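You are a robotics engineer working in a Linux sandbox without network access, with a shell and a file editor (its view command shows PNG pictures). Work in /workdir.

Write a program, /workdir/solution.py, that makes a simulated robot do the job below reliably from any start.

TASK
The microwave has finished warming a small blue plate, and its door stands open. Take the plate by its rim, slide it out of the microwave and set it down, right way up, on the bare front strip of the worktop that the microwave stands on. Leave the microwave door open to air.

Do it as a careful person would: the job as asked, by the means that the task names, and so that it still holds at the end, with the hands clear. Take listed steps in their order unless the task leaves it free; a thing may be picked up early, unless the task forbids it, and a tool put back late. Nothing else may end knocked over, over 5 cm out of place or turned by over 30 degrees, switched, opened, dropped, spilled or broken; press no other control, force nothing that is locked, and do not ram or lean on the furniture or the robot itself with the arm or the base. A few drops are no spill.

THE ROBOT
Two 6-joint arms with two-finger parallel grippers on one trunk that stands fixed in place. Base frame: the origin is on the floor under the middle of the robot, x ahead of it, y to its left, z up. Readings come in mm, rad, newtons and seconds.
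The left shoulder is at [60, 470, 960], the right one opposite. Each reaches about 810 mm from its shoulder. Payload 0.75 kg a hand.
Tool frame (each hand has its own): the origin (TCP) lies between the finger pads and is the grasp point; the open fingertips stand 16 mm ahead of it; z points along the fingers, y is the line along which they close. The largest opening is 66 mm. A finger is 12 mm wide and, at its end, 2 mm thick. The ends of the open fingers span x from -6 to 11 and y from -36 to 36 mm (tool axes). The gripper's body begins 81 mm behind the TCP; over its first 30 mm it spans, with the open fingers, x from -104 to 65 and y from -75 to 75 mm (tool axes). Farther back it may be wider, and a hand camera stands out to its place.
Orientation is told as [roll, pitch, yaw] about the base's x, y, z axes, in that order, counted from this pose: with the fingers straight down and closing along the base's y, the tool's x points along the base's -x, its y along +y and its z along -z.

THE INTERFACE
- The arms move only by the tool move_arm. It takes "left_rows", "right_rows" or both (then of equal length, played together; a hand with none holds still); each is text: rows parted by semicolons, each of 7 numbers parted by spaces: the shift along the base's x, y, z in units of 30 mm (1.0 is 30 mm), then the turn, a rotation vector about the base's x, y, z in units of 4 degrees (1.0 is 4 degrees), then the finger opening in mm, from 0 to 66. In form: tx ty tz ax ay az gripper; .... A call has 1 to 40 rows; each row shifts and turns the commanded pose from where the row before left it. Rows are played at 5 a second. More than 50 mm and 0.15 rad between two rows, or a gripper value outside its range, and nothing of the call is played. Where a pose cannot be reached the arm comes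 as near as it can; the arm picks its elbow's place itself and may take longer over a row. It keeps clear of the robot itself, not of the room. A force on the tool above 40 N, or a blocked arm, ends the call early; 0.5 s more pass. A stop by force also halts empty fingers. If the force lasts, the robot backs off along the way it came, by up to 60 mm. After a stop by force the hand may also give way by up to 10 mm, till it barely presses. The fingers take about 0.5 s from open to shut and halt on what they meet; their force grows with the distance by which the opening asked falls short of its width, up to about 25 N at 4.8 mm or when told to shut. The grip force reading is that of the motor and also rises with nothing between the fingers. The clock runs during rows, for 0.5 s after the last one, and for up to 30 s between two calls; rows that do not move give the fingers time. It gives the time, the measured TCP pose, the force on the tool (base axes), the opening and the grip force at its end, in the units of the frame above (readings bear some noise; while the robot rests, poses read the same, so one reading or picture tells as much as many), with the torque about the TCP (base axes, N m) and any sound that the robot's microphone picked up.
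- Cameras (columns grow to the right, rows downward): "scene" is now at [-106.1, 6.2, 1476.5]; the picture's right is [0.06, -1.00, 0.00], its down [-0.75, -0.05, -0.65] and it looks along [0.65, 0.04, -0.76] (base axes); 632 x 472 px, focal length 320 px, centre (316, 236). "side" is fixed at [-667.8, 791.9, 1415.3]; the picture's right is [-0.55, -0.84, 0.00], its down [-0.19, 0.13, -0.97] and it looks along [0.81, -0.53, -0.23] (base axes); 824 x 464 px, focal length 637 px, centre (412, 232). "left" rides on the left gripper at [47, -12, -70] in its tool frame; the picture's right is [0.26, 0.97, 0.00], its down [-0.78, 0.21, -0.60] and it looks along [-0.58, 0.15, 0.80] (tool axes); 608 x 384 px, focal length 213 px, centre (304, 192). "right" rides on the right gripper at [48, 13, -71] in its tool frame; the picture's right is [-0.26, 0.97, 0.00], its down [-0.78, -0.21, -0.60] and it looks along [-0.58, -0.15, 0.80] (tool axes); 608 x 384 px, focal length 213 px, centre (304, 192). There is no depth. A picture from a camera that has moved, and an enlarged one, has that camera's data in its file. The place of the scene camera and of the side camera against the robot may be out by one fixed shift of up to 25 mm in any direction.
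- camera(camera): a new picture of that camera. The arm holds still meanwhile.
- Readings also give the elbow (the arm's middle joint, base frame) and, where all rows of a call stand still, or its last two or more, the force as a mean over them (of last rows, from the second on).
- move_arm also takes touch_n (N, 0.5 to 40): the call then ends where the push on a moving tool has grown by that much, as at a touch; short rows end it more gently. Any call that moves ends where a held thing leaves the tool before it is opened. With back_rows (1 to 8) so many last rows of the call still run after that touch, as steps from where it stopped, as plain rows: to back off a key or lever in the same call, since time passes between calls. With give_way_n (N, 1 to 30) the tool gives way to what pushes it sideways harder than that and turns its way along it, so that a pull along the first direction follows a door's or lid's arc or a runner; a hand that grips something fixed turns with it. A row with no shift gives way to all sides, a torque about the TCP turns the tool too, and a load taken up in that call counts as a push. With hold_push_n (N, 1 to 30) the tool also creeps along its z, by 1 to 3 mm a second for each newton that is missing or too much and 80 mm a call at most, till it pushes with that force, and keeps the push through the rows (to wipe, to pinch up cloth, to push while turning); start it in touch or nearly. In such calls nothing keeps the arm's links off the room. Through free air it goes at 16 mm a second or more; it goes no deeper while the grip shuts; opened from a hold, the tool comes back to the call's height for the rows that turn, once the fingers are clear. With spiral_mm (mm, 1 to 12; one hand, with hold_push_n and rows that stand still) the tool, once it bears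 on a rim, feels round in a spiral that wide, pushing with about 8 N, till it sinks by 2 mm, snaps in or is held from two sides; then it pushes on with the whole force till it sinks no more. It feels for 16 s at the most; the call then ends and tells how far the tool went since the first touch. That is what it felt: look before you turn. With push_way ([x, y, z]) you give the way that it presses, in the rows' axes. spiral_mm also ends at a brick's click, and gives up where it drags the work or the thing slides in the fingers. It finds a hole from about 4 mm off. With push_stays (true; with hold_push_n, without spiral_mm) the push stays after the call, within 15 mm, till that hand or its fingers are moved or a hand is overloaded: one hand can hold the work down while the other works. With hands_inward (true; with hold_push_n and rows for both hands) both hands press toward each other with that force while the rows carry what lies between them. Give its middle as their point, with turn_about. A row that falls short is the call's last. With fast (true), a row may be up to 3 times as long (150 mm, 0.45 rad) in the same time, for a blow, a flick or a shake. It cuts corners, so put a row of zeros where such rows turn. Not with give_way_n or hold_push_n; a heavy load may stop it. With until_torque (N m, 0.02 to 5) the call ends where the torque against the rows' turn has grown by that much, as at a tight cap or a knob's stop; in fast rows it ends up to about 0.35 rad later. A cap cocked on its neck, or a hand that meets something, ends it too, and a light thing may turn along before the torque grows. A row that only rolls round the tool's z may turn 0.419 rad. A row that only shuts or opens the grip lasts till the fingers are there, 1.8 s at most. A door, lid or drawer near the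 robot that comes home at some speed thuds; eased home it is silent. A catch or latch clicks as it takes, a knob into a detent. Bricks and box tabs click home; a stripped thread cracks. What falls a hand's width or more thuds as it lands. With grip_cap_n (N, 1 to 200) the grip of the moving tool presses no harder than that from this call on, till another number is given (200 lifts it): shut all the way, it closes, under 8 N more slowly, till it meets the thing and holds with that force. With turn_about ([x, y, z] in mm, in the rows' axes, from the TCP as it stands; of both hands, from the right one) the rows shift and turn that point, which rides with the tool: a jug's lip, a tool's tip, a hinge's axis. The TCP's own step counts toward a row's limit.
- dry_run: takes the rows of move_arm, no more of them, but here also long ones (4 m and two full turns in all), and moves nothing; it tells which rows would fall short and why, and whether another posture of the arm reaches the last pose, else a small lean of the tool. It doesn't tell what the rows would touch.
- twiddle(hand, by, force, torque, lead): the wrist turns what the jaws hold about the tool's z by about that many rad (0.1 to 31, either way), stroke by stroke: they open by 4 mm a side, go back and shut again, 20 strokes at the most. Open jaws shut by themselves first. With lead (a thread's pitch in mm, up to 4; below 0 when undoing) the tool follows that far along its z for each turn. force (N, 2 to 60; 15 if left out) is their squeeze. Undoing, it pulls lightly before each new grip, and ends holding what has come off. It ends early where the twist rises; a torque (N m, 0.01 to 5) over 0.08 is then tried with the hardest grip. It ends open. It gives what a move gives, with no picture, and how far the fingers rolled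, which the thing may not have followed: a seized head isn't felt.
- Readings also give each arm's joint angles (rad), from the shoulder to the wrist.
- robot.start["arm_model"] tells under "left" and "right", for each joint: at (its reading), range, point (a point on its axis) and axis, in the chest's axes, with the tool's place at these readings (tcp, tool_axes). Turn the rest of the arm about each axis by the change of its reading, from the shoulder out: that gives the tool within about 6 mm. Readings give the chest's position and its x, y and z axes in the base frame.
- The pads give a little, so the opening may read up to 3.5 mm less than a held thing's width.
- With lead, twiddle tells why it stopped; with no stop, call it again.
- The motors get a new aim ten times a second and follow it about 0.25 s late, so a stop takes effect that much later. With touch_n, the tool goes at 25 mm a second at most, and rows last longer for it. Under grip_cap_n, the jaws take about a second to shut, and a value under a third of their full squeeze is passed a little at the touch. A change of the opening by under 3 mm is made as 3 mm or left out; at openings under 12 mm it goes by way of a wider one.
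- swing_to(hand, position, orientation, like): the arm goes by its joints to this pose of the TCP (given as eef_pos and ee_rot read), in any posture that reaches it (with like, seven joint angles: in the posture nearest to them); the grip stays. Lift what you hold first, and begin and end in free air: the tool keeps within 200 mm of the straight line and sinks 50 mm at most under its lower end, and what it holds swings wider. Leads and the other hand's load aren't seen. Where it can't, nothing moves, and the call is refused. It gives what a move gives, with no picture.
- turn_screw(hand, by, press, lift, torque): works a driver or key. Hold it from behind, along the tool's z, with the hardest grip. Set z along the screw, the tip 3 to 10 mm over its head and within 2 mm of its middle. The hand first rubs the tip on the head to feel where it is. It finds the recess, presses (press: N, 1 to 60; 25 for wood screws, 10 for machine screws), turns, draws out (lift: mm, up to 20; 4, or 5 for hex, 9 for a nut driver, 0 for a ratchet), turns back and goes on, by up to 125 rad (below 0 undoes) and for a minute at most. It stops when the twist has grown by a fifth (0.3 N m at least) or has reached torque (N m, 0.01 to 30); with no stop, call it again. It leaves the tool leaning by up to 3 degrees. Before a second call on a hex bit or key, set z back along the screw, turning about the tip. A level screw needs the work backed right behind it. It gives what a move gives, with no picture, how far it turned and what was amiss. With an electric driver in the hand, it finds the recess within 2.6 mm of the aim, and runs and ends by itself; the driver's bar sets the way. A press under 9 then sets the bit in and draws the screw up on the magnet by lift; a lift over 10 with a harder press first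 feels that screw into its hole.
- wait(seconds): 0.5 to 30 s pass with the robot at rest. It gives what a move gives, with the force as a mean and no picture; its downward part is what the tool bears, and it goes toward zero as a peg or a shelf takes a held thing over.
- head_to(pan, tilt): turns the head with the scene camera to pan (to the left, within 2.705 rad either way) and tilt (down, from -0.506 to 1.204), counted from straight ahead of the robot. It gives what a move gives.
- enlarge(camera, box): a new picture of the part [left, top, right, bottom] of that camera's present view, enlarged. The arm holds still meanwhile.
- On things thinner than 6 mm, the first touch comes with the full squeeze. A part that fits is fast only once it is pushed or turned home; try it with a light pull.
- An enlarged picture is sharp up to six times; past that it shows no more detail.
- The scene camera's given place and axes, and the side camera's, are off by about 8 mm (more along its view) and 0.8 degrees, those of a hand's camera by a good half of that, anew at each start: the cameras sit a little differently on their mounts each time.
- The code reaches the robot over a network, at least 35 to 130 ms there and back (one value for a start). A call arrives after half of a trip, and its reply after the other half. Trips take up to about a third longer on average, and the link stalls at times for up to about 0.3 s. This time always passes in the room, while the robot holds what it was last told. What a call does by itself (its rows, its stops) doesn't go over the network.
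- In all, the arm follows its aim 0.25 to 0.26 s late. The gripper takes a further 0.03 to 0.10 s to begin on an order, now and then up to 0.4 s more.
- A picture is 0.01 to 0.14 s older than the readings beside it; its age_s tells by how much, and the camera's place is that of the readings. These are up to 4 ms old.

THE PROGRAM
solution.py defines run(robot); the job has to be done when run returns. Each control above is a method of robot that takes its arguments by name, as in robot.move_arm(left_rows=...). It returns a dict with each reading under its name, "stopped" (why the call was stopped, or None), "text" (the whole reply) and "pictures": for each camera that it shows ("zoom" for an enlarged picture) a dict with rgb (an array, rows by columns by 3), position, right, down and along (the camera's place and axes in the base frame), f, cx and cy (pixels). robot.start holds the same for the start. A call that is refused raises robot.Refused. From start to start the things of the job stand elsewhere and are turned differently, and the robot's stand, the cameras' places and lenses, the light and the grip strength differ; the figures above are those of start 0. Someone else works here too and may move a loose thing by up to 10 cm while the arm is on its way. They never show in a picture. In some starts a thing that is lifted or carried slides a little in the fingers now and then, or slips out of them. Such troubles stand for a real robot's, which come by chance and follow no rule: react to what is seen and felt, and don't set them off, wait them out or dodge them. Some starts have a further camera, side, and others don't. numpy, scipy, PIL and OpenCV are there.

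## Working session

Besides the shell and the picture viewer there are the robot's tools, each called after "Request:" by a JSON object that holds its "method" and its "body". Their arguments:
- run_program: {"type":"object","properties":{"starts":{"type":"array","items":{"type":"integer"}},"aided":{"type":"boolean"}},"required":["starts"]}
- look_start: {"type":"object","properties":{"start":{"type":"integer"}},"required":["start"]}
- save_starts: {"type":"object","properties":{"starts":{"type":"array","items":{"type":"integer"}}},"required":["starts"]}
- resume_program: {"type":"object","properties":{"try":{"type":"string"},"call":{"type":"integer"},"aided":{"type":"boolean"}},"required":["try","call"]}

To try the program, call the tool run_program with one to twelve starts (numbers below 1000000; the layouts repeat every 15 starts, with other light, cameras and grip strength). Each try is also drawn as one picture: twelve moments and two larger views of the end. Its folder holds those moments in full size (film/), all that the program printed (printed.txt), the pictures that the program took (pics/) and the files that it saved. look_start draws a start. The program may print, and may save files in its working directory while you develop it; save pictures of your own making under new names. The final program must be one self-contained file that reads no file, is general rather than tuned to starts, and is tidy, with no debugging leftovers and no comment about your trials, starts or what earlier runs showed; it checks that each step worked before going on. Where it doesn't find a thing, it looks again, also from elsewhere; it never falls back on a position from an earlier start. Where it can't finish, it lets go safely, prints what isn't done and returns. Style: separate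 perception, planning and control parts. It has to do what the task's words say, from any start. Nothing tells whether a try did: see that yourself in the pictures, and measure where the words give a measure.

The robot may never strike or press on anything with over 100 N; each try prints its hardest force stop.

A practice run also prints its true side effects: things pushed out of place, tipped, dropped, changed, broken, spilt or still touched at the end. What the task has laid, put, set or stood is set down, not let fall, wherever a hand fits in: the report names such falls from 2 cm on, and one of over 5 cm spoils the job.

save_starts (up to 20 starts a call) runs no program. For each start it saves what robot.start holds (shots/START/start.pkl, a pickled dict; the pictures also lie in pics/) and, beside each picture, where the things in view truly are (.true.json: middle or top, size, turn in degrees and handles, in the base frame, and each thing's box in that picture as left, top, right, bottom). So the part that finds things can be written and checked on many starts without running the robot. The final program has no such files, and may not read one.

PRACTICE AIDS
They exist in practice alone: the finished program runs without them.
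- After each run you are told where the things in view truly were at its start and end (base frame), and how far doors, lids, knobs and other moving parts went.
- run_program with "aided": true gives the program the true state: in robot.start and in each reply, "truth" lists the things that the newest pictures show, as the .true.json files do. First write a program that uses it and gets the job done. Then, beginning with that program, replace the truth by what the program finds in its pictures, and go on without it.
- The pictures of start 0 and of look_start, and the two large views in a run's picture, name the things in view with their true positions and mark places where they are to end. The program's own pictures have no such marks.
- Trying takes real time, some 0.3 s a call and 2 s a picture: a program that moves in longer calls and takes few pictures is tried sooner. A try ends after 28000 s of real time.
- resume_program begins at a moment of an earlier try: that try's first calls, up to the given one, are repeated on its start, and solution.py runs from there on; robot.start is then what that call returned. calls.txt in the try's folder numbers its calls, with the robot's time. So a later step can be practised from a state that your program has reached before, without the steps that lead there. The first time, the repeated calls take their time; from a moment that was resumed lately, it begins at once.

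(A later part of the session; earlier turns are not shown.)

```bash
cd /workdir && cat mk.sh && cat src/a_head.py src/d_ctrl.py
```

```text
#!/bin/sh
cd /workdir; cat src/*.py "$@" > solution.py; python3 -c "import solution"
"""Takes a plate by its rim out of an open microwave and sets it on the worktop in front of it.

Lengths are in mm and poses are 4 x 4 matrices. Besides the base and tool frames there are:
  oven   origin on the worktop under the middle of the opening, x into the cavity, z up;
  plate  origin in the middle of the rim's upper edge, z up.
The head camera tells where the plate is in the oven frame, the hand camera where it is against
the fingers. Only these relative measures are exact enough to move by.
"""
from collections import namedtuple

import cv2
import numpy as np
from numpy.linalg import inv, norm
from scipy import ndimage
from scipy.spatial.transform import Rotation

PLATE_RADIUS, PLATE_HEIGHT, PLATE_EDGE, FOOT_RADIUS = 90.0, 24.0, 2.2, 48.0
TURNTABLE_MIDDLE, TURNTABLE_RADIUS, TURNTABLE_LIP = np.array([169.0, 0.0, 52.0]), 151.4, 6.6
WORKTOP_THICKNESS = 40.0


class Setback(Exception):
    """A step did not work."""


# ------------------------------------------------------------------------------------- geometry

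def frame(position=(0, 0, 0), axes=np.eye(3)):
    pose = np.zeros(np.shape(position)[:-1] + (4, 4))
    pose[..., :3, :3], pose[..., :3, 3], pose[..., 3, 3] = axes, position, 1
    return pose


def turn(degrees):
    return Rotation.from_rotvec(degrees, degrees=True).as_matrix()


def apply(pose, points):
    return points @ np.swapaxes(pose[..., :3, :3], -1, -2) + pose[..., None, :3, 3]


def moved(pose, shift=(0, 0, 0), degrees=(0, 0, 0)):
    """The pose shifted along, and turned in place about, the axes that it is given in."""
    return frame(pose[:3, 3] + shift, turn(degrees) @ pose[:3, :3])


def difference(start, end):
    """The shift and the turn (degrees) with which moved() takes start to end."""
    rotation = Rotation.from_matrix(end[:3, :3] @ start[:3, :3].T)
    return end[:3, 3] - start[:3, 3], rotation.as_rotvec(degrees=True)


def near(one, other, mm, degrees):
    shift, rotation = difference(one, other)
    return norm(shift) < mm and norm(rotation) < degrees


def between(start, end, mm, degrees):
    """Poses on the straight way from start (left out) to end, at most a given step apart."""
    shift, rotation = difference(start, end)
    count = int(max(norm(shift) / mm, norm(rotation) / degrees)) + 1
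    return [moved(start, shift * k / count, rotation * k / count) for k in range(1, count + 1)]


def tilt(pose):
    return np.degrees(np.arccos(np.clip(pose[2, 2], -1, 1)))


def heading(direction):
    return np.degrees(np.arctan2(direction[1], direction[0]))


def level(position, yaw):
    return frame(position, turn((0, 0, yaw)))


def ring(radius, height=0.0, count=36):
    angle = np.linspace(0, 2 * np.pi, count, endpoint=False)
    return np.c_[radius * np.cos(angle), radius * np.sin(angle), np.full(count, height)]


# -------------------------------------------------------------------------------------- control

class Arm:
    """Moves the left arm to poses as its readings tell them."""

    # Friction holds a joint until its aim leads it by this much.
    DEAD_BAND = np.radians([0.12, 0.95, 0.0, 0.4, 0.0, 0.0, 0.0])

    def __init__(self, robot):
        self.robot, self.reading = robot, robot.start
        self.kinematics = Kinematics(robot.start)
        self.asked_opening = 0 if self.holds_rim() else min(self.opening, 66)
        self.lead = np.zeros(7)

    @property
    def pose(self):
        axes = Rotation.from_euler("xyz", self.reading["left_ee_rot"]).as_matrix() @ np.diag([-1, 1, -1])
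        return frame(self.reading["left_eef_pos"], axes)

    @property
    def joints(self):
        return self.kinematics.solve(self.pose, np.array(self.reading["left_joint angles"]))

    @property
    def opening(self):
        return self.reading["left_opening"]

    def holds_rim(self):
        return 1.2 < self.opening < 14 and self.reading["left_finger_force"] > 8

    def follow(self, poses, openings=None):
        """One row for each pose, with the aim of each joint set ahead by its dead band."""
        openings = np.broadcast_to(self.asked_opening if openings is None else openings, len(poses))
        joints, rows = self.joints, []

        def aim(pose):
            return self.kinematics.pose(joints + self.lead) @ inv(self.kinematics.pose(joints)) @ pose

        last = aim(self.pose)
        for pose, opening in zip(poses, openings):
            before, joints = joints, self.kinematics.solve(pose, joints)
            self.lead = np.clip(self.lead + 10 * (joints - before), -self.DEAD_BAND, self.DEAD_BAND)
            for target in between(last, aim(pose), 45, 8):
                shift, rotation = difference(last, target)
                rows.append(" ".join(f"{value:.4f}" for value in (*shift / 30, *rotation / 4, opening)))
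                last = target
        self.asked_opening = openings[-1]
        for first in range(0, len(rows), 40):
            self.accept(self.robot.move_arm(left_rows=";".join(rows[first:first + 40])))

    def accept(self, reading):
        self.reading = reading
        if reading["stopped"]:
            self.lead = np.zeros(7)
            raise Setback(f"the arm was stopped: {reading['stopped']}")

    def go(self, target, step=20.0, within=2.0, opening=None):
        """Straight to the target, step mm a row, and again while the soft joints leave it short."""
        for _ in range(4):
            self.follow(between(self.pose, target, step, step / 4), opening)
            if near(self.pose, target, within, within / 2):
                return
            if not near(self.pose, target, 30, 8):
                break
        if not near(self.pose, target, within + 5, within / 2 + 2):
            raise Setback("the arm did not get to its aim")

    def bend(self, joints, opening=None):
        start = self.joints
        count = int(abs(joints - start).max() / 0.09) + 1
        self.follow([self.kinematics.pose(q) for q in np.linspace(start, joints, count + 1)[1:]], opening)

    def swing(self, target, like):
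        """By the joints, for a way on which the wrist bends over to its other side."""
        angles = Rotation.from_matrix(target[:3, :3] @ np.diag([-1, 1, -1])).as_euler("xyz")
        before = self.joints
        self.accept(self.robot.swing_to(hand="left", position=target[:3, 3].tolist(),
                                        orientation=angles.tolist(), like=like.tolist()))
        self.lead = np.sign(self.joints - before) * self.DEAD_BAND
        if not near(self.pose, target, 30, 8):
            raise Setback("the arm did not get to its aim")

    def grip(self, *openings):
        self.follow([self.pose] * len(openings), openings)


class Job:
    """Runs the steps. Poses are in the oven frame."""

    RAISED = np.array([-0.15, -0.55, 0.0, 1.28, 0.0, 1.92, 1.57])

    def __init__(self, robot):
        self.robot, self.arm = robot, Arm(robot)
        self.planner = self.plate = self.fingers = None
        self.scene_to_oven = self.overview = None
        self.misreading = (np.zeros(3), np.zeros(3))

    # Where the hand is: its reading, less the error that the cameras last showed.

    def as_read(self, hand):
        return moved(self.planner.oven @ hand, *self.misreading)

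    def hand(self):
        return inv(self.planner.oven) @ moved(self.arm.pose, *np.negative(self.misreading))

    def hand_is_at(self, hand):
        self.misreading = difference(self.planner.oven @ hand, self.arm.pose)

    def go(self, hand, **how):
        self.arm.go(self.as_read(hand), **how)

    # Looking.

    def close_view(self, point, radius):
        reply = self.robot.enlarge(camera="scene", box=self.overview.box_round(np.array(point), radius))
        return View(reply["pictures"]["zoom"], self.scene_to_oven)

    def raise_arm(self):
        """Up and out of the head camera's way; it turns sideways only once it is high."""
        upright = self.RAISED.copy()
        upright[[0, 6]] = self.arm.joints[[0, 6]]
        self.arm.bend(upright, 40)
        self.arm.bend(self.RAISED)

    def survey(self):
        for pan, head_tilt in ((0.5, 0.65), (0.75, 0.6), (0.25, 0.7), (0.55, 0.45), (0.0, 0.6), (1.0, 0.7)):
            self.robot.head_to(pan=pan, tilt=head_tilt)
            picture = self.robot.camera(camera="scene")["pictures"]["scene"]
            self.overview, self.scene_to_oven = View(picture), np.eye(4)
            ahead = frame((self.overview.pose @ frame((0, 0, 950)))[:3, 3])
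            oven = find_oven(self.overview, ahead, (120, 180, 50, 0.5, 0.5, 5), 7)
            if oven is not None:
                view = self.close_view((oven @ frame((0, -60, 150)))[:3, 3], 340)
                oven = find_oven(view, oven, (20, 20, 20, 1, 1, 2), 8)
            if oven is None:
                continue
            self.overview, self.scene_to_oven = View(picture, inv(oven)), inv(oven)
            strip = self.close_view((-150, -50, 0), 340)
            edge = find_worktop_edge(strip)
            if edge is not None:
                self.planner = Planner(self.arm.kinematics, level(oven[:3, 3], heading(oven[:3, 0])),
                                       edge, find_clutter(strip, edge))
                return
        raise Setback("the open microwave and its worktop were not found")

    def locate_plate(self):
        """Finds the loose plate: where it was last, on the turntable, on the worktop or between."""
        places = [(frame(TURNTABLE_MIDDLE + (0, 0, PLATE_HEIGHT)), (35, 40, 1.5, 0.5, 0.5), 170),
                  (frame((-110, 0, PLATE_HEIGHT)), (45, 90, 2, 0.7, 0.7), 270),
                  (frame((20, 0, 60)), (60, 50, 15, 8, 12), 240)]
        if self.plate is not None:
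            places.sort(key=lambda place: abs(place[0][0, 3] - self.plate[0, 3]))
        for guess, spread, radius in places + places[:1]:
            plate = find_plate(self.close_view(guess[:3, 3], radius), guess, spread)
            if plate is not None:
                self.plate = plate
                return
        raise Setback("the head camera did not find the plate")

    def locate_hand(self):
        """Ties the hand to the plate by the hand camera, whose own place the fingers tell."""
        picture = self.robot.camera(camera="left")["pictures"]["left"]
        to_tool, hand = inv(self.arm.pose), self.hand()
        fingers = find_fingers(View(picture, to_tool), self.arm.opening)
        if fingers is not None:
            self.fingers = fingers
        if self.fingers is not None:
            to_tool = inv(self.fingers) @ to_tool
        seen = find_plate(View(picture, hand @ to_tool), self.plate, (25, 25, 18, 3, 3))
        if seen is not None:
            self.hand_is_at(self.plate @ inv(seen) @ hand)
        return seen is not None

    def locate_held_plate(self):
        """Ties the hand to the plate in it. That also takes up any sliding in the fingers."""
        if not self.arm.holds_rim():
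            raise Setback("the plate left the fingers")
        self.plate = self.hand() @ inv(HOLD)
        seen = find_plate(self.close_view(self.plate[:3, 3], 140), self.plate, (8, 8, 5, 3, 3))
        if seen is not None:
            self.plate = seen
            self.hand_is_at(seen @ HOLD)
        return seen is not None

    # Acting.

    def come_down(self):
        high, low = (self.as_read(pose) for pose in self.planner.way_down(self.plate))
        joints = self.arm.kinematics.solve(low, WRIST_UP)
        self.arm.bend(np.r_[joints[0], self.RAISED[1:]])
        self.arm.go(high, step=25, within=20)
        self.arm.swing(low, joints)

    def approach(self):
        """Comes up to the rim, until a new look shows the plate still where the hand aimed."""
        self.locate_hand()
        grasp = self.planner.grasp(self.plate)
        back, up = 75, 30
        for _ in range(8):
            self.go(grasp_pose(self.plate, grasp, back, up), step=15, opening=grasp.opening)
            before = self.plate
            self.locate_plate()
            if not near(before, self.plate, 5, 3):
                grasp = self.planner.grasp(self.plate)
            if not self.locate_hand() or self.fingers is None:
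                back, up = (55, 25) if back != 55 else (45, 45)
            elif near(self.hand(), grasp_pose(self.plate, grasp, 42, 8), 7, 3):
                return grasp
            else:
                back, up = 42, 8
        raise Setback("the hand could not be lined up with the rim")

    def pick(self):
        grasp = self.approach()
        target = grasp_pose(self.plate, grasp)
        self.go(grasp_pose(self.plate, grasp, 18, 3), step=8, within=2.5, opening=grasp.opening)
        self.go(target, step=6, within=2.0)
        misreading = self.misreading
        if self.locate_hand() and not near(self.hand(), target, 9, 4):
            self.misreading = misreading
            raise Setback("the plate moved away from the fingers")
        self.arm.grip(*np.arange(grasp.opening - 6, 12, -6), 0, 0, 0)
        if not self.arm.holds_rim():
            raise Setback("the fingers missed the rim")

    def carry(self, plate, step):
        """Brings the held plate to a pose and corrects that by sight."""
        for _ in range(3):
            self.go(plate @ HOLD, step=step, within=3.0)
            if not self.locate_held_plate() or near(self.plate, plate, 6, 2.5):
                return

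    def touch_down(self, spot):
        """Lowers the plate in small steps until the worktop keeps the hand from following."""
        self.carry(moved(spot, (0, 0, 12)), step=10)
        start, lag = self.arm.pose[2, 3], 0.0
        while lag < 4:
            before = self.arm.pose
            if before[2, 3] < start - 30:
                raise Setback("the worktop was not felt under the plate")
            self.arm.follow([moved(before, (0, 0, -3))])
            lag = max(0.0, lag + self.arm.pose[2, 3] - before[2, 3] + 2.4)

    def let_go(self):
        """Opens just enough to free the rim, and draws off."""
        if self.arm.opening < 15:
            self.arm.grip(16, 16, 16)
        off, up = retreat(self.hand())
        self.go(off, step=8, within=12)
        self.go(up, within=20, opening=self.arm.asked_opening)

    def plate_is_placed(self):
        self.locate_plate()
        return self.planner.on_strip(self.plate) and abs(self.plate[2, 3] - PLATE_HEIGHT) < 8 and tilt(self.plate) < 5

    def do(self):
        self.raise_arm()
        self.survey()
        self.locate_plate()
        self.come_down()
        self.pick()
        self.locate_held_plate()
        spot = self.planner.place(self.plate)
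        for k, plate in enumerate(self.planner.way_out(self.plate, spot)):
            self.carry(plate, step=12 if k else 6)
        self.touch_down(spot)
        self.let_go()
        print(self.plate_is_placed())


def run(robot):
    Job(robot).do()
```

```bash
cd /workdir && cat src/c_plan.py wrap.py
```

```text
# ------------------------------------------------------------------------------------- planning

RIM_SLOPE = 19.0
WRIST_UP = np.array([0.0, 0.0, 0.0, 2.2, 1.0, -0.5, 0.6])
Grasp = namedtuple("Grasp", "yaw pitch opening")

# Solids of the microwave as two corners each. The upright ones are padded.
OVEN_BOXES = np.array([[(0, -295, 0), (350, 200, 42)],          # floor
                       [(0, -295, 268), (350, 200, 300)],       # roof
                       [(335, -295, 0), (350, 200, 300)],       # back wall
                       [(0, -295, 0), (350, -165, 300)],        # right wall
                       [(-50, -295, 0), (0, -176, 300)],        # control panel
                       [(-410, 162, 0), (350, 300, 300)]])      # left wall and open door


class Kinematics:
    """The left arm's model. Joint 2 of its seven is a dummy."""

    def __init__(self, start):
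        model, chest = start["arm_model"]["left"], np.array(start["chest position"])
        self.at, self.limits = np.array(model["at"]), np.array(model["range"]).T
        self.points, self.axes = chest + model["point"], np.array(model["axis"])
        self.tool = frame(chest + model["tcp"], Rotation.from_matrix(np.array(model["tool_axes"]).T).as_matrix())
        self.shoulder = self.points[0]

    def chain(self, joints):
        links = [np.eye(4)]
        for point, axes in zip(self.points, turn(self.axes * np.degrees(joints - self.at)[:, None])):
            links.append(links[-1] @ frame(point - axes @ point, axes))
        return np.array(links[1:])

    def pose(self, joints):
        return self.chain(joints)[-1] @ self.tool

    def solve(self, target, joints):
        """The joints that come nearest to the target, starting from the given ones."""
        for _ in range(60):
            links = self.chain(joints)
            tool = links[-1] @ self.tool
            shift, rotation = difference(tool, target)
            error = np.r_[shift / 200, np.radians(rotation)]
            if norm(error) < 2e-4:
                break
            axes = (links[:, :3, :3] @ self.axes[..., None])[..., 0]
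            levers = tool[:3, 3] - apply(links, self.points[:, None])[:, 0]
            slope = np.c_[np.cross(axes, levers) / 200, axes].T
            step = slope.T @ np.linalg.solve(slope @ slope.T + 1e-3 * np.eye(6), error)
            joints = np.clip(joints + step * min(1, 0.3 / abs(step).max()), *self.limits)
        return joints

    def at_ease(self, target):
        """Whether the target is reached off the limits, wrist bent up and clear of the shoulder."""
        joints = self.solve(target, WRIST_UP)
        room = np.minimum(joints - self.limits[0], self.limits[1] - joints)
        wrist = apply(self.chain(joints)[5], self.points[5:6])[0]
        return (near(self.pose(joints), target, 1, 0.5) and np.delete(room, 2).min() > 0.08
                and joints[5] < -0.17 and joints[4] > -0.5 and norm((wrist - self.shoulder)[:2]) > 150)


def hand_pose(position, yaw, pitch):
    """The fingers point along yaw, dip by pitch (degrees) and close in an upright plane."""
    ahead = np.array([[0, 0, 1], [-1, 0, 0], [0, -1, 0]])
    return frame(position, turn((0, 0, yaw)) @ turn((0, pitch, 0)) @ ahead)


HOLD = hand_pose((-80, 0, -6), 0, RIM_SLOPE)    # the shut hand in the plate frame


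def grasp_pose(plate, grasp, back=0.0, up=0.0):
    """The open hand with its lower fingertip in the gap under the rim, or so far short of that."""
    tip = level(plate[:3, 3], grasp.yaw) @ hand_pose((-66 - back, 0, up - 16.5), 0, grasp.pitch)
    lean = frame(plate[:3, 3], plate[:3, :3]) @ frame(-plate[:3, 3])
    return lean @ tip @ frame((0, -grasp.opening / 2, -16))


def hand_hull(opening):
    """Points on the gripper behind its fingers: rail, knuckles, cameras and wrist."""
    knuckle = opening / 2 + 32
    parts = [((-22, -75, -111), (22, 75, -81)), ((-35, -knuckle, -81), (20, knuckle, -62)),
             ((-104, -30, -130), (65, 20, -60)), ((-45, -45, -240), (45, 45, -111))]
    steps = np.mgrid[0:1:2j, 0:1:13j, 0:1:4j].reshape(3, -1).T
    return np.concatenate([low + steps * np.subtract(high, low) for low, high in parts])


class Planner:
    """Chooses poses in the oven frame."""

    def __init__(self, kinematics, oven, worktop_edge, clutter):
        self.kinematics, self.oven, self.edge, self.clutter = kinematics, oven, worktop_edge, clutter
        self.shoulder = apply(inv(oven), kinematics.shoulder[None])[0]
        self.boxes = np.r_[OVEN_BOXES, [[(worktop_edge, -1500, -900), (400, 1500, 0)]]]

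    def clearance(self, points):
        """The least distance of the points from the microwave, its turntable and the worktop."""
        gaps = np.maximum(self.boxes[:, None, 0] - points, points - self.boxes[:, None, 1])
        offset = points - TURNTABLE_MIDDLE
        disc = np.c_[norm(offset[:, :2], axis=1) - TURNTABLE_RADIUS, offset[:, 2] - TURNTABLE_LIP, -points[:, 2]]
        gaps = np.r_[gaps.reshape(-1, 3), disc]
        return (norm(np.maximum(gaps, 0), axis=1) + np.minimum(gaps.max(1), 0)).min()

    def in_reach(self, *hands):
        return all(self.kinematics.at_ease(self.oven @ hand) for hand in hands)

    def easy_yaw(self, point):
        """A hand turned a little out of the arm's plane keeps the wrist from straightening."""
        return heading(point - self.shoulder) + 13

    def way_down(self, plate):
        """Two poses in free air before the opening; from the lower the hand camera sees the plate."""
        x = max(min(plate[0, 3] - 150, -110), self.shoulder[0] + 330)
        yaw = heading((x, -30) - self.shoulder[:2])
        return hand_pose((x - 20, -30, 260), yaw, 30), hand_pose((x, -30, 150), yaw + 6, 15)

    def grasp(self, plate):
        """The flattest grasp with room for the gripper. A steeper one opens wider, so that the
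        lower finger tips the plate to the same slope as it shuts."""
        easy, choices = self.easy_yaw(plate[:3, 3]), []
        for pitch, opening in ((26, 40), (28, 50), (30, 60), (33, 64)):
            for yaw in easy + np.arange(-21, 34, 3):
                grasp = Grasp(yaw, pitch, opening)
                room = self.clearance(apply(grasp_pose(plate, grasp), hand_hull(opening)))
                if room > 5:
                    choices.append((pitch + 0.5 * abs(yaw - easy) - 2 * min(room, 10), grasp))
        for _, grasp in sorted(choices):
            if self.in_reach(grasp_pose(plate, grasp), grasp_pose(plate, grasp, 50, 12)):
                return grasp
        raise Setback("the rim of the plate is out of reach")

    def held(self, x, y, yaw, lowest):
        """The lowest level pose of the held plate over a spot at which the gripper is clear."""
        for z in lowest + np.arange(0, 80, 3):
            plate = level((x, y, z), yaw)
            if self.clearance(apply(plate @ HOLD, hand_hull(5))) > 9:
                return plate
        raise Setback("there is no room to carry the plate")

    def on_strip(self, plate, margin=0.0):
        x, y = plate[:2, 3]
        return (self.edge + PLATE_RADIUS + margin < x < 3 - PLATE_RADIUS - margin
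                and not (norm(self.clutter - (x, y), axis=1) < PLATE_RADIUS + margin).any())

    def place(self, plate):
        """Where the held plate is to stand: on the bare strip, near and with little turning."""
        x = -PLATE_RADIUS - 18
        y_now, yaw_now = np.clip(plate[1, 3], -45, 25), heading(plate[:3, 0])
        choices = sorted((abs(y - y_now) + 3 * abs(yaw - yaw_now), y, yaw)
                         for y in range(-70, 51, 10) for yaw in range(-20, 41, 3))
        for _, y, yaw in choices:
            spot = level((x, y, PLATE_HEIGHT), yaw)
            hand = spot @ HOLD
            if (self.on_strip(spot, 12) and self.clearance(apply(hand, hand_hull(5))) > 9
                    and self.in_reach(hand, moved(hand, (0, 0, 75)), *retreat(hand))):
                return spot
        raise Setback("no bare spot of the worktop is in reach")

    def way_out(self, plate, spot):
        """Poses of the plate from just over where it lies to just over the spot."""
        inside = plate[0, 3] > 10 - PLATE_RADIUS
        height = PLATE_HEIGHT + 12 + (TURNTABLE_MIDDLE[2] + TURNTABLE_LIP if inside else 0)
        start = level(plate[:3, 3], heading(plate[:3, 0]))
        return [self.held(*pose[:2, 3], heading(pose[:3, 0]), height)
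                for pose in [start] + between(start, spot, 75, 10)]


def retreat(hand):
    """Off the rim along the fingers, then up."""
    off = hand @ frame((0, 0, -40))
    return off, moved(off, (0, 0, 70))




# ---- development wrapper
import pickle as _pk, traceback as _tb, time as _time
np.set_printoptions(precision=1,suppress=True,linewidth=200)
_LOG=[];_TXT=[];_JOB=[]
def _say(*a): _TXT.append(' '.join(str(x) for x in a))
def _ypr(H): return np.r_[H[:3,3],heading(H[:3,2]),-np.degrees(np.arcsin(H[2,2])),np.degrees(np.arcsin(H[2,0]))]
def _pl(P): return np.r_[P[:3,3],np.degrees(P[:2,2])]
class _W:
    def __init__(s,r):
        s.r=r;s.start=r.start;s.Refused=r.Refused;_LOG.append(('start',r.start));s.O=None;s.tr(r.start)
    def tr(s,r):
        for t in r.get('truth',[]):
            if t['name']=='left worktop': s.O=np.array([t['top'][0]+80,t['top'][1]+988,900.])
        for t in r.get('truth',[]):
            if t['name']=='side plate' and s.O is not None: return 'TRUE %s %s'%(np.array(t['centre'])+[0,0,12]-s.O,t.get('tilt'))
        return ''
    def __getattr__(s,n):
        def f(**k):
            r=getattr(s.r,n)(**k);_LOG.append((n,r))
            if 'left_eef_pos' in r:
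                H=frame(r['left_eef_pos'],Rotation.from_euler('xyz',r['left_ee_rot']).as_matrix()@np.diag([-1,1,-1]))
                j=_JOB[0] if _JOB else None
                if j and j.planner: H=inv(j.planner.oven)@moved(H,*np.negative(j.misreading))
                extra=[l for l in r['text'].split('\n') if not l.startswith(('left_','right_','chest','head','clock','left joints allow','truth'))]
                _say(len(_LOG)-1,n[:4],k.get('left_rows','').count(';')+1,_ypr(H),'F',np.round(r['left_ft_force']).astype(int),'g',r['left_opening'],round(r['left_finger_force']),'q',np.round(r['left_joint angles'][4:6],2).tolist(),r['stopped'] or '',' '.join(extra)[:200],s.tr(r))
            else: s.t=s.tr(r)
            return r
        return f
_fit=Outline.best
def _fit2(s,view,*a):
    r=_fit(s,view,*a);_fit2.q='q %.2f/%.2f'%(r[2].sum()/max(1,r[1].sum()),r[2].mean());_LOG[-1][1].setdefault('fits',[]).append((view.pose,a[1],a[2],r[0],view.project(apply(r[0],s.points)),r[1],r[2]));return r
Outline.best=_fit2
def _hook(cls,n,after):
    o=getattr(cls,n)
    def f(s,*a,**k):
        if after is None: _say('>>',n)
        try: r=o(s,*a,**k)
        except Setback as e: _say('!!',n,e);raise
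        if after: _say('  ',len(_LOG)-1,n,*after(s,r))
        return r
    setattr(cls,n,f)
_hook(Job,'__init__',lambda s,r:[_JOB.insert(0,s)])
_hook(Job,'survey',lambda s,r:[s.planner.oven[:3,3],round(s.planner.edge),len(s.planner.clutter),s.planner.clutter[abs(s.planner.clutter[:,1]+10)<150][::20].tolist()])
_hook(Job,'locate_plate',lambda s,r:[_pl(s.plate),_fit2.q,s.robot.t])
_hook(Job,'locate_held_plate',lambda s,r:[r,_pl(s.plate),_fit2.q,'mis',np.r_[s.misreading],s.robot.t])
_hook(Job,'locate_hand',lambda s,r:[r,_ypr(s.hand()),_fit2.q,'mis',np.r_[s.misreading],'fing',None if s.fingers is None else s.fingers[:3,3],s.robot.t])
_hook(Planner,'grasp',lambda s,r:[np.array(r)])
_hook(Planner,'place',lambda s,r:[r[:3,3],round(heading(r[:3,0]))])
for _n in ('touch_down','let_go'): _hook(Job,_n,None)
_run=run
def run(robot):
    t=_time.process_time()
    try: _run(_W(robot))
    except Exception: _say(_tb.format_exc());print(_tb.format_exc()[-300:])
    finally:
        _say('cpu',round(_time.process_time()-t,1));_pk.dump(_LOG,open('log.pkl','wb'));open('trace.txt','w').write('\n'.join(_TXT)+'\n')
```

```bash
cd /workdir && cat src/b_perc.py
```

```text
# ----------------------------------------------------------------------------------- perception

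LIGHT, BLUE = 0, 1


class View:
    """A picture as two maps, lightness and blueness, with its camera's pose in a chosen frame."""

    def __init__(self, picture, from_base=np.eye(4)):
        axes = np.array([picture[name] for name in ("right", "down", "along")], float).T
        self.pose = from_base @ frame(picture["position"], axes)
        self.f = picture["f"]
        self.centre = np.array([picture["cx"], picture["cy"]]) - 0.5
        self.rgb = cv2.GaussianBlur(np.asarray(picture["rgb"], np.float32), (0, 0), 0.8)
        self.size = np.array(self.rgb.shape[1::-1])
        self.maps = np.stack([np.log(self.rgb.mean(2) + 40), (self.rgb[..., 2] - self.rgb[..., 0]) / 140])

    def project(self, points):
        local = (points - self.pose[:3, 3]) @ self.pose[:3, :3]
        return self.centre + self.f * local[..., :2] / np.maximum(local[..., 2:], 1.0)

    def at_height(self, pixels, height):
        rays = np.c_[(pixels - self.centre) / self.f, np.ones(len(pixels))] @ self.pose[:3, :3].T
        return self.pose[:3, 3] + rays * (height - self.pose[2, 3]) / rays[:, 2:]

    def contains(self, pixels):
        return ((pixels >= 2) & (pixels <= self.size - 3)).all(-1)

    def index(self, pixels):
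        whole = np.clip(pixels + 0.5, 0, self.size - 1).astype(int)
        return whole[..., 1], whole[..., 0]

    def lit(self, pixels):
        """Which pixels of a row of bright ones are not hidden by the black robot."""
        values = self.rgb[..., 2][self.index(pixels)]
        return values > np.clip(0.7 * np.median(values, axis=-1, keepdims=True), 60, 100)

    def edges(self, kinds, pixels, normals, reach):
        """Along each normal, where the map falls most steeply, and by how much."""
        steps = np.arange(-reach - 1, reach + 1.01, 0.125)
        scan = pixels[:, None] + steps[:, None] * normals[:, None]
        layer = np.broadcast_to(kinds[:, None], scan.shape[:2])
        values = ndimage.map_coordinates(self.maps, [layer, scan[..., 1], scan[..., 0]],
                                         order=1, mode="nearest")
        fall = ndimage.gaussian_filter1d(values[:, :-16] - values[:, 16:], 3, axis=1)
        return scan[np.arange(len(scan)), fall.argmax(1) + 8], fall.max(1)

    def box_round(self, point, radius):
        """A box to enlarge: of the picture's shape, inside it, and radius mm to either side."""
        depth = max((point - self.pose[:3, 3]) @ self.pose[:3, 2], 1.0)
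        half = self.size * np.clip(radius * self.f / depth / self.size[0], 1 / 11, 1 / 2)
        middle = np.clip(self.project(point), half, self.size - half)
        return [int(value) for value in np.r_[middle - half, middle + half]]


class Outline:
    """Edge points of a thing. Seen in a picture, the map is higher on the left of each curve."""

    def __init__(self, *curves):
        self.kinds = np.concatenate([np.full(len(points), kind) for kind, points in curves])
        self.points = np.concatenate([points for _, points in curves])
        self.tangents = np.concatenate([np.gradient(points, axis=0) for _, points in curves])

    def seen(self, view, pose, every=1):
        """The points in the picture, and their normals toward the lower side."""
        points = self.points[::every]
        pixels = view.project(apply(pose, points))
        along = view.project(apply(pose, points + 0.01 * self.tangents[::every])) - pixels
        return pixels, along[..., ::-1] * [-1, 1] / (norm(along, axis=-1, keepdims=True) + 1e-9)

    def search(self, view, guess, spread, widest):
        """Narrows down a cloud of poses by the contrast across the outline; yields each round's best."""
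        random = np.random.default_rng(0)
        cloud = random.normal(size=(8000, 6))
        every = len(self.points) // 40
        kinds = self.kinds[::every]
        for band in np.geomspace(widest, 2, 12):
            offsets = cloud * spread
            pixels, normals = self.seen(view, moved(guess, offsets[:, :3], offsets[:, 3:]), every)
            high, low = pixels - band * normals, pixels + band * normals
            contrast = view.maps[(kinds, *view.index(high))] - view.maps[(kinds, *view.index(low))]
            inside = view.contains(pixels)
            score = (np.clip(contrast, -0.1, 0.3) * inside * view.lit(high)).sum(1)
            score = score / np.maximum(inside.sum(1), len(kinds) / 2) - 0.001 * (cloud ** 2).sum(1)
            best = cloud[np.argsort(-score)[:50]]
            yield moved(guess, *np.split(best[0] * spread, 2))
            a, b, c = best[(len(best) * random.random((3, 800)) ** 2).astype(int)]
            jitter = random.normal(size=a.shape) * np.minimum(band / spread, 0.15)
            cloud = np.r_[best, a + (b - c) * random.random((len(a), 1)) ** 2 + jitter]

    def fit(self, view, pose, guess, spread):
        """Draws the outline onto the edges. Gives the pose, the points in sight, those on an edge."""
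        for reach in (12, 8, 5, 3, 2.5):
            pixels, normals = self.seen(view, pose)
            edges, fall = view.edges(self.kinds, pixels, normals, reach)
            in_sight = view.contains(pixels) & view.lit(pixels - 4 * normals)
            usable = in_sight & (fall > 0.025)

            def miss(trial):
                return ((view.project(apply(trial, self.points)) - edges) * normals).sum(-1)

            for scale in np.linspace(reach / 2, reach / 5, 5):
                error = miss(pose)
                slope = (miss(moved(pose, *np.hsplit(0.01 * np.eye(6), 2))) - error).T / 0.01
                weight = usable / (1 + (error / scale) ** 2) / (2 * scale)
                drift = np.concatenate(difference(guess, pose))
                step = np.linalg.lstsq(np.r_[slope * weight[:, None], np.diag(1 / spread)],
                                       -np.r_[error * weight, drift / spread], rcond=None)[0]
                pose = moved(pose, step[:3], step[3:])
        return pose, in_sight, usable & (abs(miss(pose)) < 1.3)

    def find(self, view, guess, spread, widest, least):
        """The thing's pose, or None unless the share least of its outline is found.

        spread tells how far it may lie from the guess (three mm, three degrees), widest how far
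        to either side of an edge (pixels) the contrast holds.
        """
        spread = np.array(spread, float)
        fits = [self.fit(view, pose, guess, spread) for pose in (guess, *self.search(view, guess, spread, widest))]
        pose, in_sight, found = self.best(view, fits, guess, spread)
        return pose if found.mean() > max(0.75 * in_sight.mean(), least) else None

    def best(self, view, fits, guess, spread):
        return max(fits, key=lambda fit: fit[2].sum() - 0.6 * fit[1].sum())


def find_oven(view, guess, spread, widest):
    """The microwave, by the white frame of its opening, its black panel and its turntable."""
    lip = TURNTABLE_MIDDLE + ring(TURNTABLE_RADIUS, TURNTABLE_LIP, 60)[38::-1]
    outline = Outline((LIGHT, np.linspace((2.8, 160, 26.6), (2.8, -150, 26.6), 50)),
                      (LIGHT, np.linspace((-26, -184.3, 70), (-26, -184.3, 270), 40)),
                      (LIGHT, np.linspace((-26, -294.8, 270), (-26, -294.8, 120), 12)),
                      (LIGHT, np.linspace((-26, -195, 290.4), (-26, -285, 290.4), 15)),
                      (BLUE, np.linspace((2.8, 150, 270.7), (2.8, -140, 270.7), 35)),
                      (BLUE, np.linspace((2.8, 173, 90), (2.8, 173, 250), 20)),
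                      (LIGHT, np.linspace((2.8, 188, 250), (2.8, 188, 60), 25)),
                      (LIGHT, lip))
    return outline.find(view, guess, spread, widest, least=0.65)


def find_plate(view, guess, spread):
    """The plate, by its rim, which is bluer than all round it."""
    camera = (inv(guess) @ view.pose)[:3, 3]
    circle = ring(PLATE_RADIUS, count=1440)
    share = np.cumsum(norm(circle - camera, axis=1) ** -1.5)
    rim = circle[np.searchsorted(share, np.linspace(0, share[-1], 200, endpoint=False))]
    rim[:, 2] -= PLATE_EDGE * np.clip((rim @ camera - PLATE_RADIUS ** 2) / norm(camera) / 20 + 0.5, 0, 1)
    widest = np.clip(15 * view.f / norm(camera), 6, 20)
    return Outline((BLUE, rim)).find(view, guess, (*spread, 0.01), widest, least=0.3)


def find_fingers(view, opening):
    """The fingers, in a view given in the tool frame. They need a light ground behind them."""
    back, tip, inner = (np.linspace((12.1, 13.3, -8), (7.6, 3.85, 14), 16),
                        np.linspace((5.5, 0, 16), (-0.8, 0, 16), 8),
                        np.linspace((-2.8, 0.25, 14), (-17.1, 4.4, -24), 24))
    outline = Outline(*[(LIGHT, ((edge + [0, opening / 2, 0]) * [1, side, 1])[::-side])
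                        for side in (-1, 1) for edge in (back, tip, inner)])
    return outline.find(view, np.eye(4), (8, 6, 10, 0.4, 0.4, 0.4), 10, least=0.9)


def find_worktop_edge(view):
    """The oven frame's x of the worktop's front, from where the slab ends over the wood below."""
    front = Outline((BLUE, np.linspace((-250, 100, -WORKTOP_THICKNESS), (-250, -150, -WORKTOP_THICKNESS))))
    pixels, normals = front.seen(view, np.eye(4))
    edges, fall = view.edges(front.kinds, pixels, normals, 90)
    x = view.at_height(edges, -WORKTOP_THICKNESS)[:, 0]
    agreed = (abs(x - np.median(x)) < 6) & (fall > 0.08)
    return float(np.median(x)) if agreed.mean() > 0.5 else None


def find_clutter(view, edge):
    """Spots (x, y) of the worktop's front strip where a sharp outline shows that a thing lies."""
    spots = np.mgrid[edge + 15:-30:3, -300:200:3, 0:1].reshape(3, -1).T
    pixels = view.project(spots)
    smooth = ndimage.gaussian_filter(view.maps, (0, 1, 1))
    contrast = ndimage.morphological_gradient(smooth, size=(1, 5, 5)).max(0)
    return spots[(contrast[view.index(pixels)] > 0.3) | ~view.contains(pixels), :2]
```

```bash
cd /workdir && for s in 0 5 1; do echo == $s; grep -n -A40 'touch_down' runs/014_start$s/trace.txt | cut -c1-260 | grep -v '^.*File\|^.*  self\|Traceback' | head -24; done
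```

```text
== 0
46:>> touch_down
47-44 move 6 [-185.2   -2.    29.    16.1   19.3   -0.3] F [4 1 7] g 3.5 25 q [1.02, -1.04]   TRUE [-100.   23.   31.] 0
48-   45 locate_held_plate True [-109.5   20.1   37.3    0.    -0.2] q 0.99/0.78 mis [-12.3 -10.2  -4.1   0.4  -2.2   0.1] TRUE [-101.   23.   32.] 0
49-46 move 1 [-187.    -1.7   29.2   15.9   18.9   -0.1] F [3 0 7] g 3.5 25 q [1.01, -1.06]   TRUE [-101.   23.   30.] 0
50-47 move 1 [-186.3   -2.2   25.5   15.9   18.8   -0.1] F [ 3 -1  7] g 3.5 24 q [1.0, -1.07]   TRUE [-100.   22.   26.] 0
51-48 move 1 [-186.6   -2.5   23.3   15.8   18.8   -0.1] F [ 3 -1  8] g 3.5 26 q [0.99, -1.08]   TRUE [-100.   22.   24.] 0
52-49 move 1 [-186.5   -2.4   22.8   15.9   18.2   -0. ] F [ 3  0 10] g 3.5 25 q [0.99, -1.1]   TRUE [-100.   22.   25.] 1
53-50 move 1 [-185.8   -2.6   22.4   15.7   17.7    0.1] F [-2  0 14] g 3.5 25 q [0.98, -1.11]   TRUE [-99.  22.  26.] 2
54->> let_go
55-51 move 3 [-185.2   -2.6   25.    15.7   17.    -0.7] F [ 1  0 -8] g 12.5 0 q [0.97, -1.12] stopped in row 1 (left hand): the force on the tool passed its limit at 40 N (the readings are from after the stop); the commanded pose is now the measured one stops
56-!! let_go the arm was stopped: stopped in row 1 (left hand): the force on the tool passed its limit at 40 N (the readings are from after the stop); the commanded pose is now the measured one
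59-    try: _run(_W(robot))
60-         ~~~~^^^^^^^^^^^
62-    Job(robot).do()
63-    ~~~~~~~~~~~~~^^
66-    ~~~~~~~~~~~^^
68-    try: r=o(s,*a,**k)
69-           ~^^^^^^^^^^
72-    ~~~~~~~~~~~~~^^^^^^^^^^^^
75-    ~~~~~~~~~~~^^^^^^^^^^^^^^^^^^^^^^^^^^^^^^^^^^^^^^^
78-    ~~~~~~~~~~~^^^^^^^^^^^^^^^^^^^^^^^^^^^^^^^^^^^^^^^^^^^^^^^^^^^^^^^^^^^^^^^^^
80-    raise Setback(f"the arm was stopped: {reading['stopped']}")
81-<run_path>.Setback: the arm was stopped: stopped in row 1 (left hand): the force on the tool passed its limit at 40 N (the readings are from after the stop); the commanded pose is now the measured one
82-
== 5
44:>> touch_down
45-44 move 7 [-183.9  -16.8   28.5   18.5   19.7   -0.3] F [ 2 -3  6] g 4.7 25 q [1.19, -1.08]   TRUE [-101.   16.   28.] 1
46-   45 locate_held_plate True [-111.3   12.8   35.6    1.    -0.6] q 1.00/0.83 mis [  1.  -29.6   7.4   2.4  -2.5   0. ] TRUE [-101.   16.   28.] 1
47-46 move 1 [-187.3  -12.5   28.    18.8   19.7   -0.9] F [ 3 -2  5] g 4.7 25 q [1.18, -1.09]   TRUE [-101.   17.   26.] 1
48-47 move 1 [-187.2  -12.6   26.1   18.7   19.5   -0.7] F [ 1 -3  7] g 4.7 25 q [1.17, -1.1]   TRUE [-101.   17.   25.] 1
49-48 move 1 [-186.7  -12.9   25.3   18.7   19.1   -0.5] F [ 1 -3 10] g 4.7 26 q [1.16, -1.11]   TRUE [-100.   17.   25.] 1
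50-49 move 1 [-186.   -13.    24.6   18.5   18.7   -0.4] F [-2 -3 12] g 4.7 25 q [1.15, -1.12]   TRUE [-99.  17.  26.] 2
51-50 move 1 [-185.4  -13.3   23.4   18.5   18.3    0. ] F [-1 -1 15] g 4.4 25 q [1.14, -1.13]   TRUE [-99.  17.  29.] 6
52->> let_go
53-51 move 3 [-184.8  -13.3   26.1   18.4   17.7   -0.5] F [ 2  1 -6] g 12.0 0 q [1.14, -1.13] stopped in row 1 (left hand): the force on the tool passed its limit at 42 N (the readings are from after the stop); the commanded pose is now the measured one stops
54-!! let_go the arm was stopped: stopped in row 1 (left hand): the force on the tool passed its limit at 42 N (the readings are from after the stop); the commanded pose is now the measured one
57-    try: _run(_W(robot))
58-         ~~~~^^^^^^^^^^^
60-    Job(robot).do()
61-    ~~~~~~~~~~~~~^^
64-    ~~~~~~~~~~~^^
66-    try: r=o(s,*a,**k)
67-           ~^^^^^^^^^^
70-    ~~~~~~~~~~~~~^^^^^^^^^^^^
73-    ~~~~~~~~~~~^^^^^^^^^^^^^^^^^^^^^^^^^^^^^^^^^^^^^^^
76-    ~~~~~~~~~~~^^^^^^^^^^^^^^^^^^^^^^^^^^^^^^^^^^^^^^^^^^^^^^^^^^^^^^^^^^^^^^^^^
78-    raise Setback(f"the arm was stopped: {reading['stopped']}")
79-<run_path>.Setback: the arm was stopped: stopped in row 1 (left hand): the force on the tool passed its limit at 42 N (the readings are from after the stop); the commanded pose is now the measured one
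80-
== 1
45:>> touch_down
46-44 move 6 [-185.1  -25.    30.3   19.1   19.2   -0.2] F [3 1 6] g 4.3 32 q [1.18, -0.99]   TRUE [-101.    2.   31.] 0
47-   45 locate_held_plate True [-110.4   -1.2   37.4    0.1    0. ] q 1.00/0.81 mis [13.1 -5.2 15.6 -3.5  0.3  0. ] TRUE [-101.    2.   30.] 0
48-46 move 1 [-186.5  -27.8   28.7   19.    19.    -0.1] F [3 0 5] g 4.3 32 q [1.17, -1.0]   TRUE [-101.    2.   28.] 0
49-47 move 1 [-186.5  -28.2   25.4   19.    19.    -0.1] F [2 0 5] g 4.3 32 q [1.16, -1.0]   TRUE [-101.    2.   25.] 0
50-48 move 1 [-186.7  -28.2   24.3   19.    18.8    0.1] F [3 0 6] g 4.3 32 q [1.15, -1.01]   TRUE [-101.    1.   24.] 0
51-49 move 1 [-185.7  -28.5   24.    19.    18.3    0.2] F [-2 -1  8] g 4.3 32 q [1.14, -1.02]   TRUE [-100.    1.   25.] 1
52-50 move 1 [-184.7  -28.9   23.4   18.6   18.     0.2] F [-2 -2 13] g 4.2 32 q [1.13, -1.03]   TRUE [-99.   0.  26.] 3
53->> let_go
54-51 move 3 [-184.3  -28.9   24.8   18.7   17.6   -0.1] F [-2 -1  2] g 15.0 0 q [1.12, -1.03]   TRUE [-98.   1.  24.] 0
55-52 move 5 [-220.2  -42.8   34.1   17.8   18.2    0.8] F [ 9 -6 -8] g 16.2 0 q [1.32, -1.08]   TRUE [-98.   1.  24.] 0
56-53 move 4 [-220.3  -41.8  107.5   18.7   17.5    0.2] F [ 2  1 -9] g 16.2 0 q [1.56, -1.05]   TRUE [-98.   1.  24.] 0
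57-   54 locate_plate [-101.8    0.3   24.6   -0.3   -0.1] q 0.98/0.65 TRUE [-98.   1.  24.] 0
58-cpu 7.7
```

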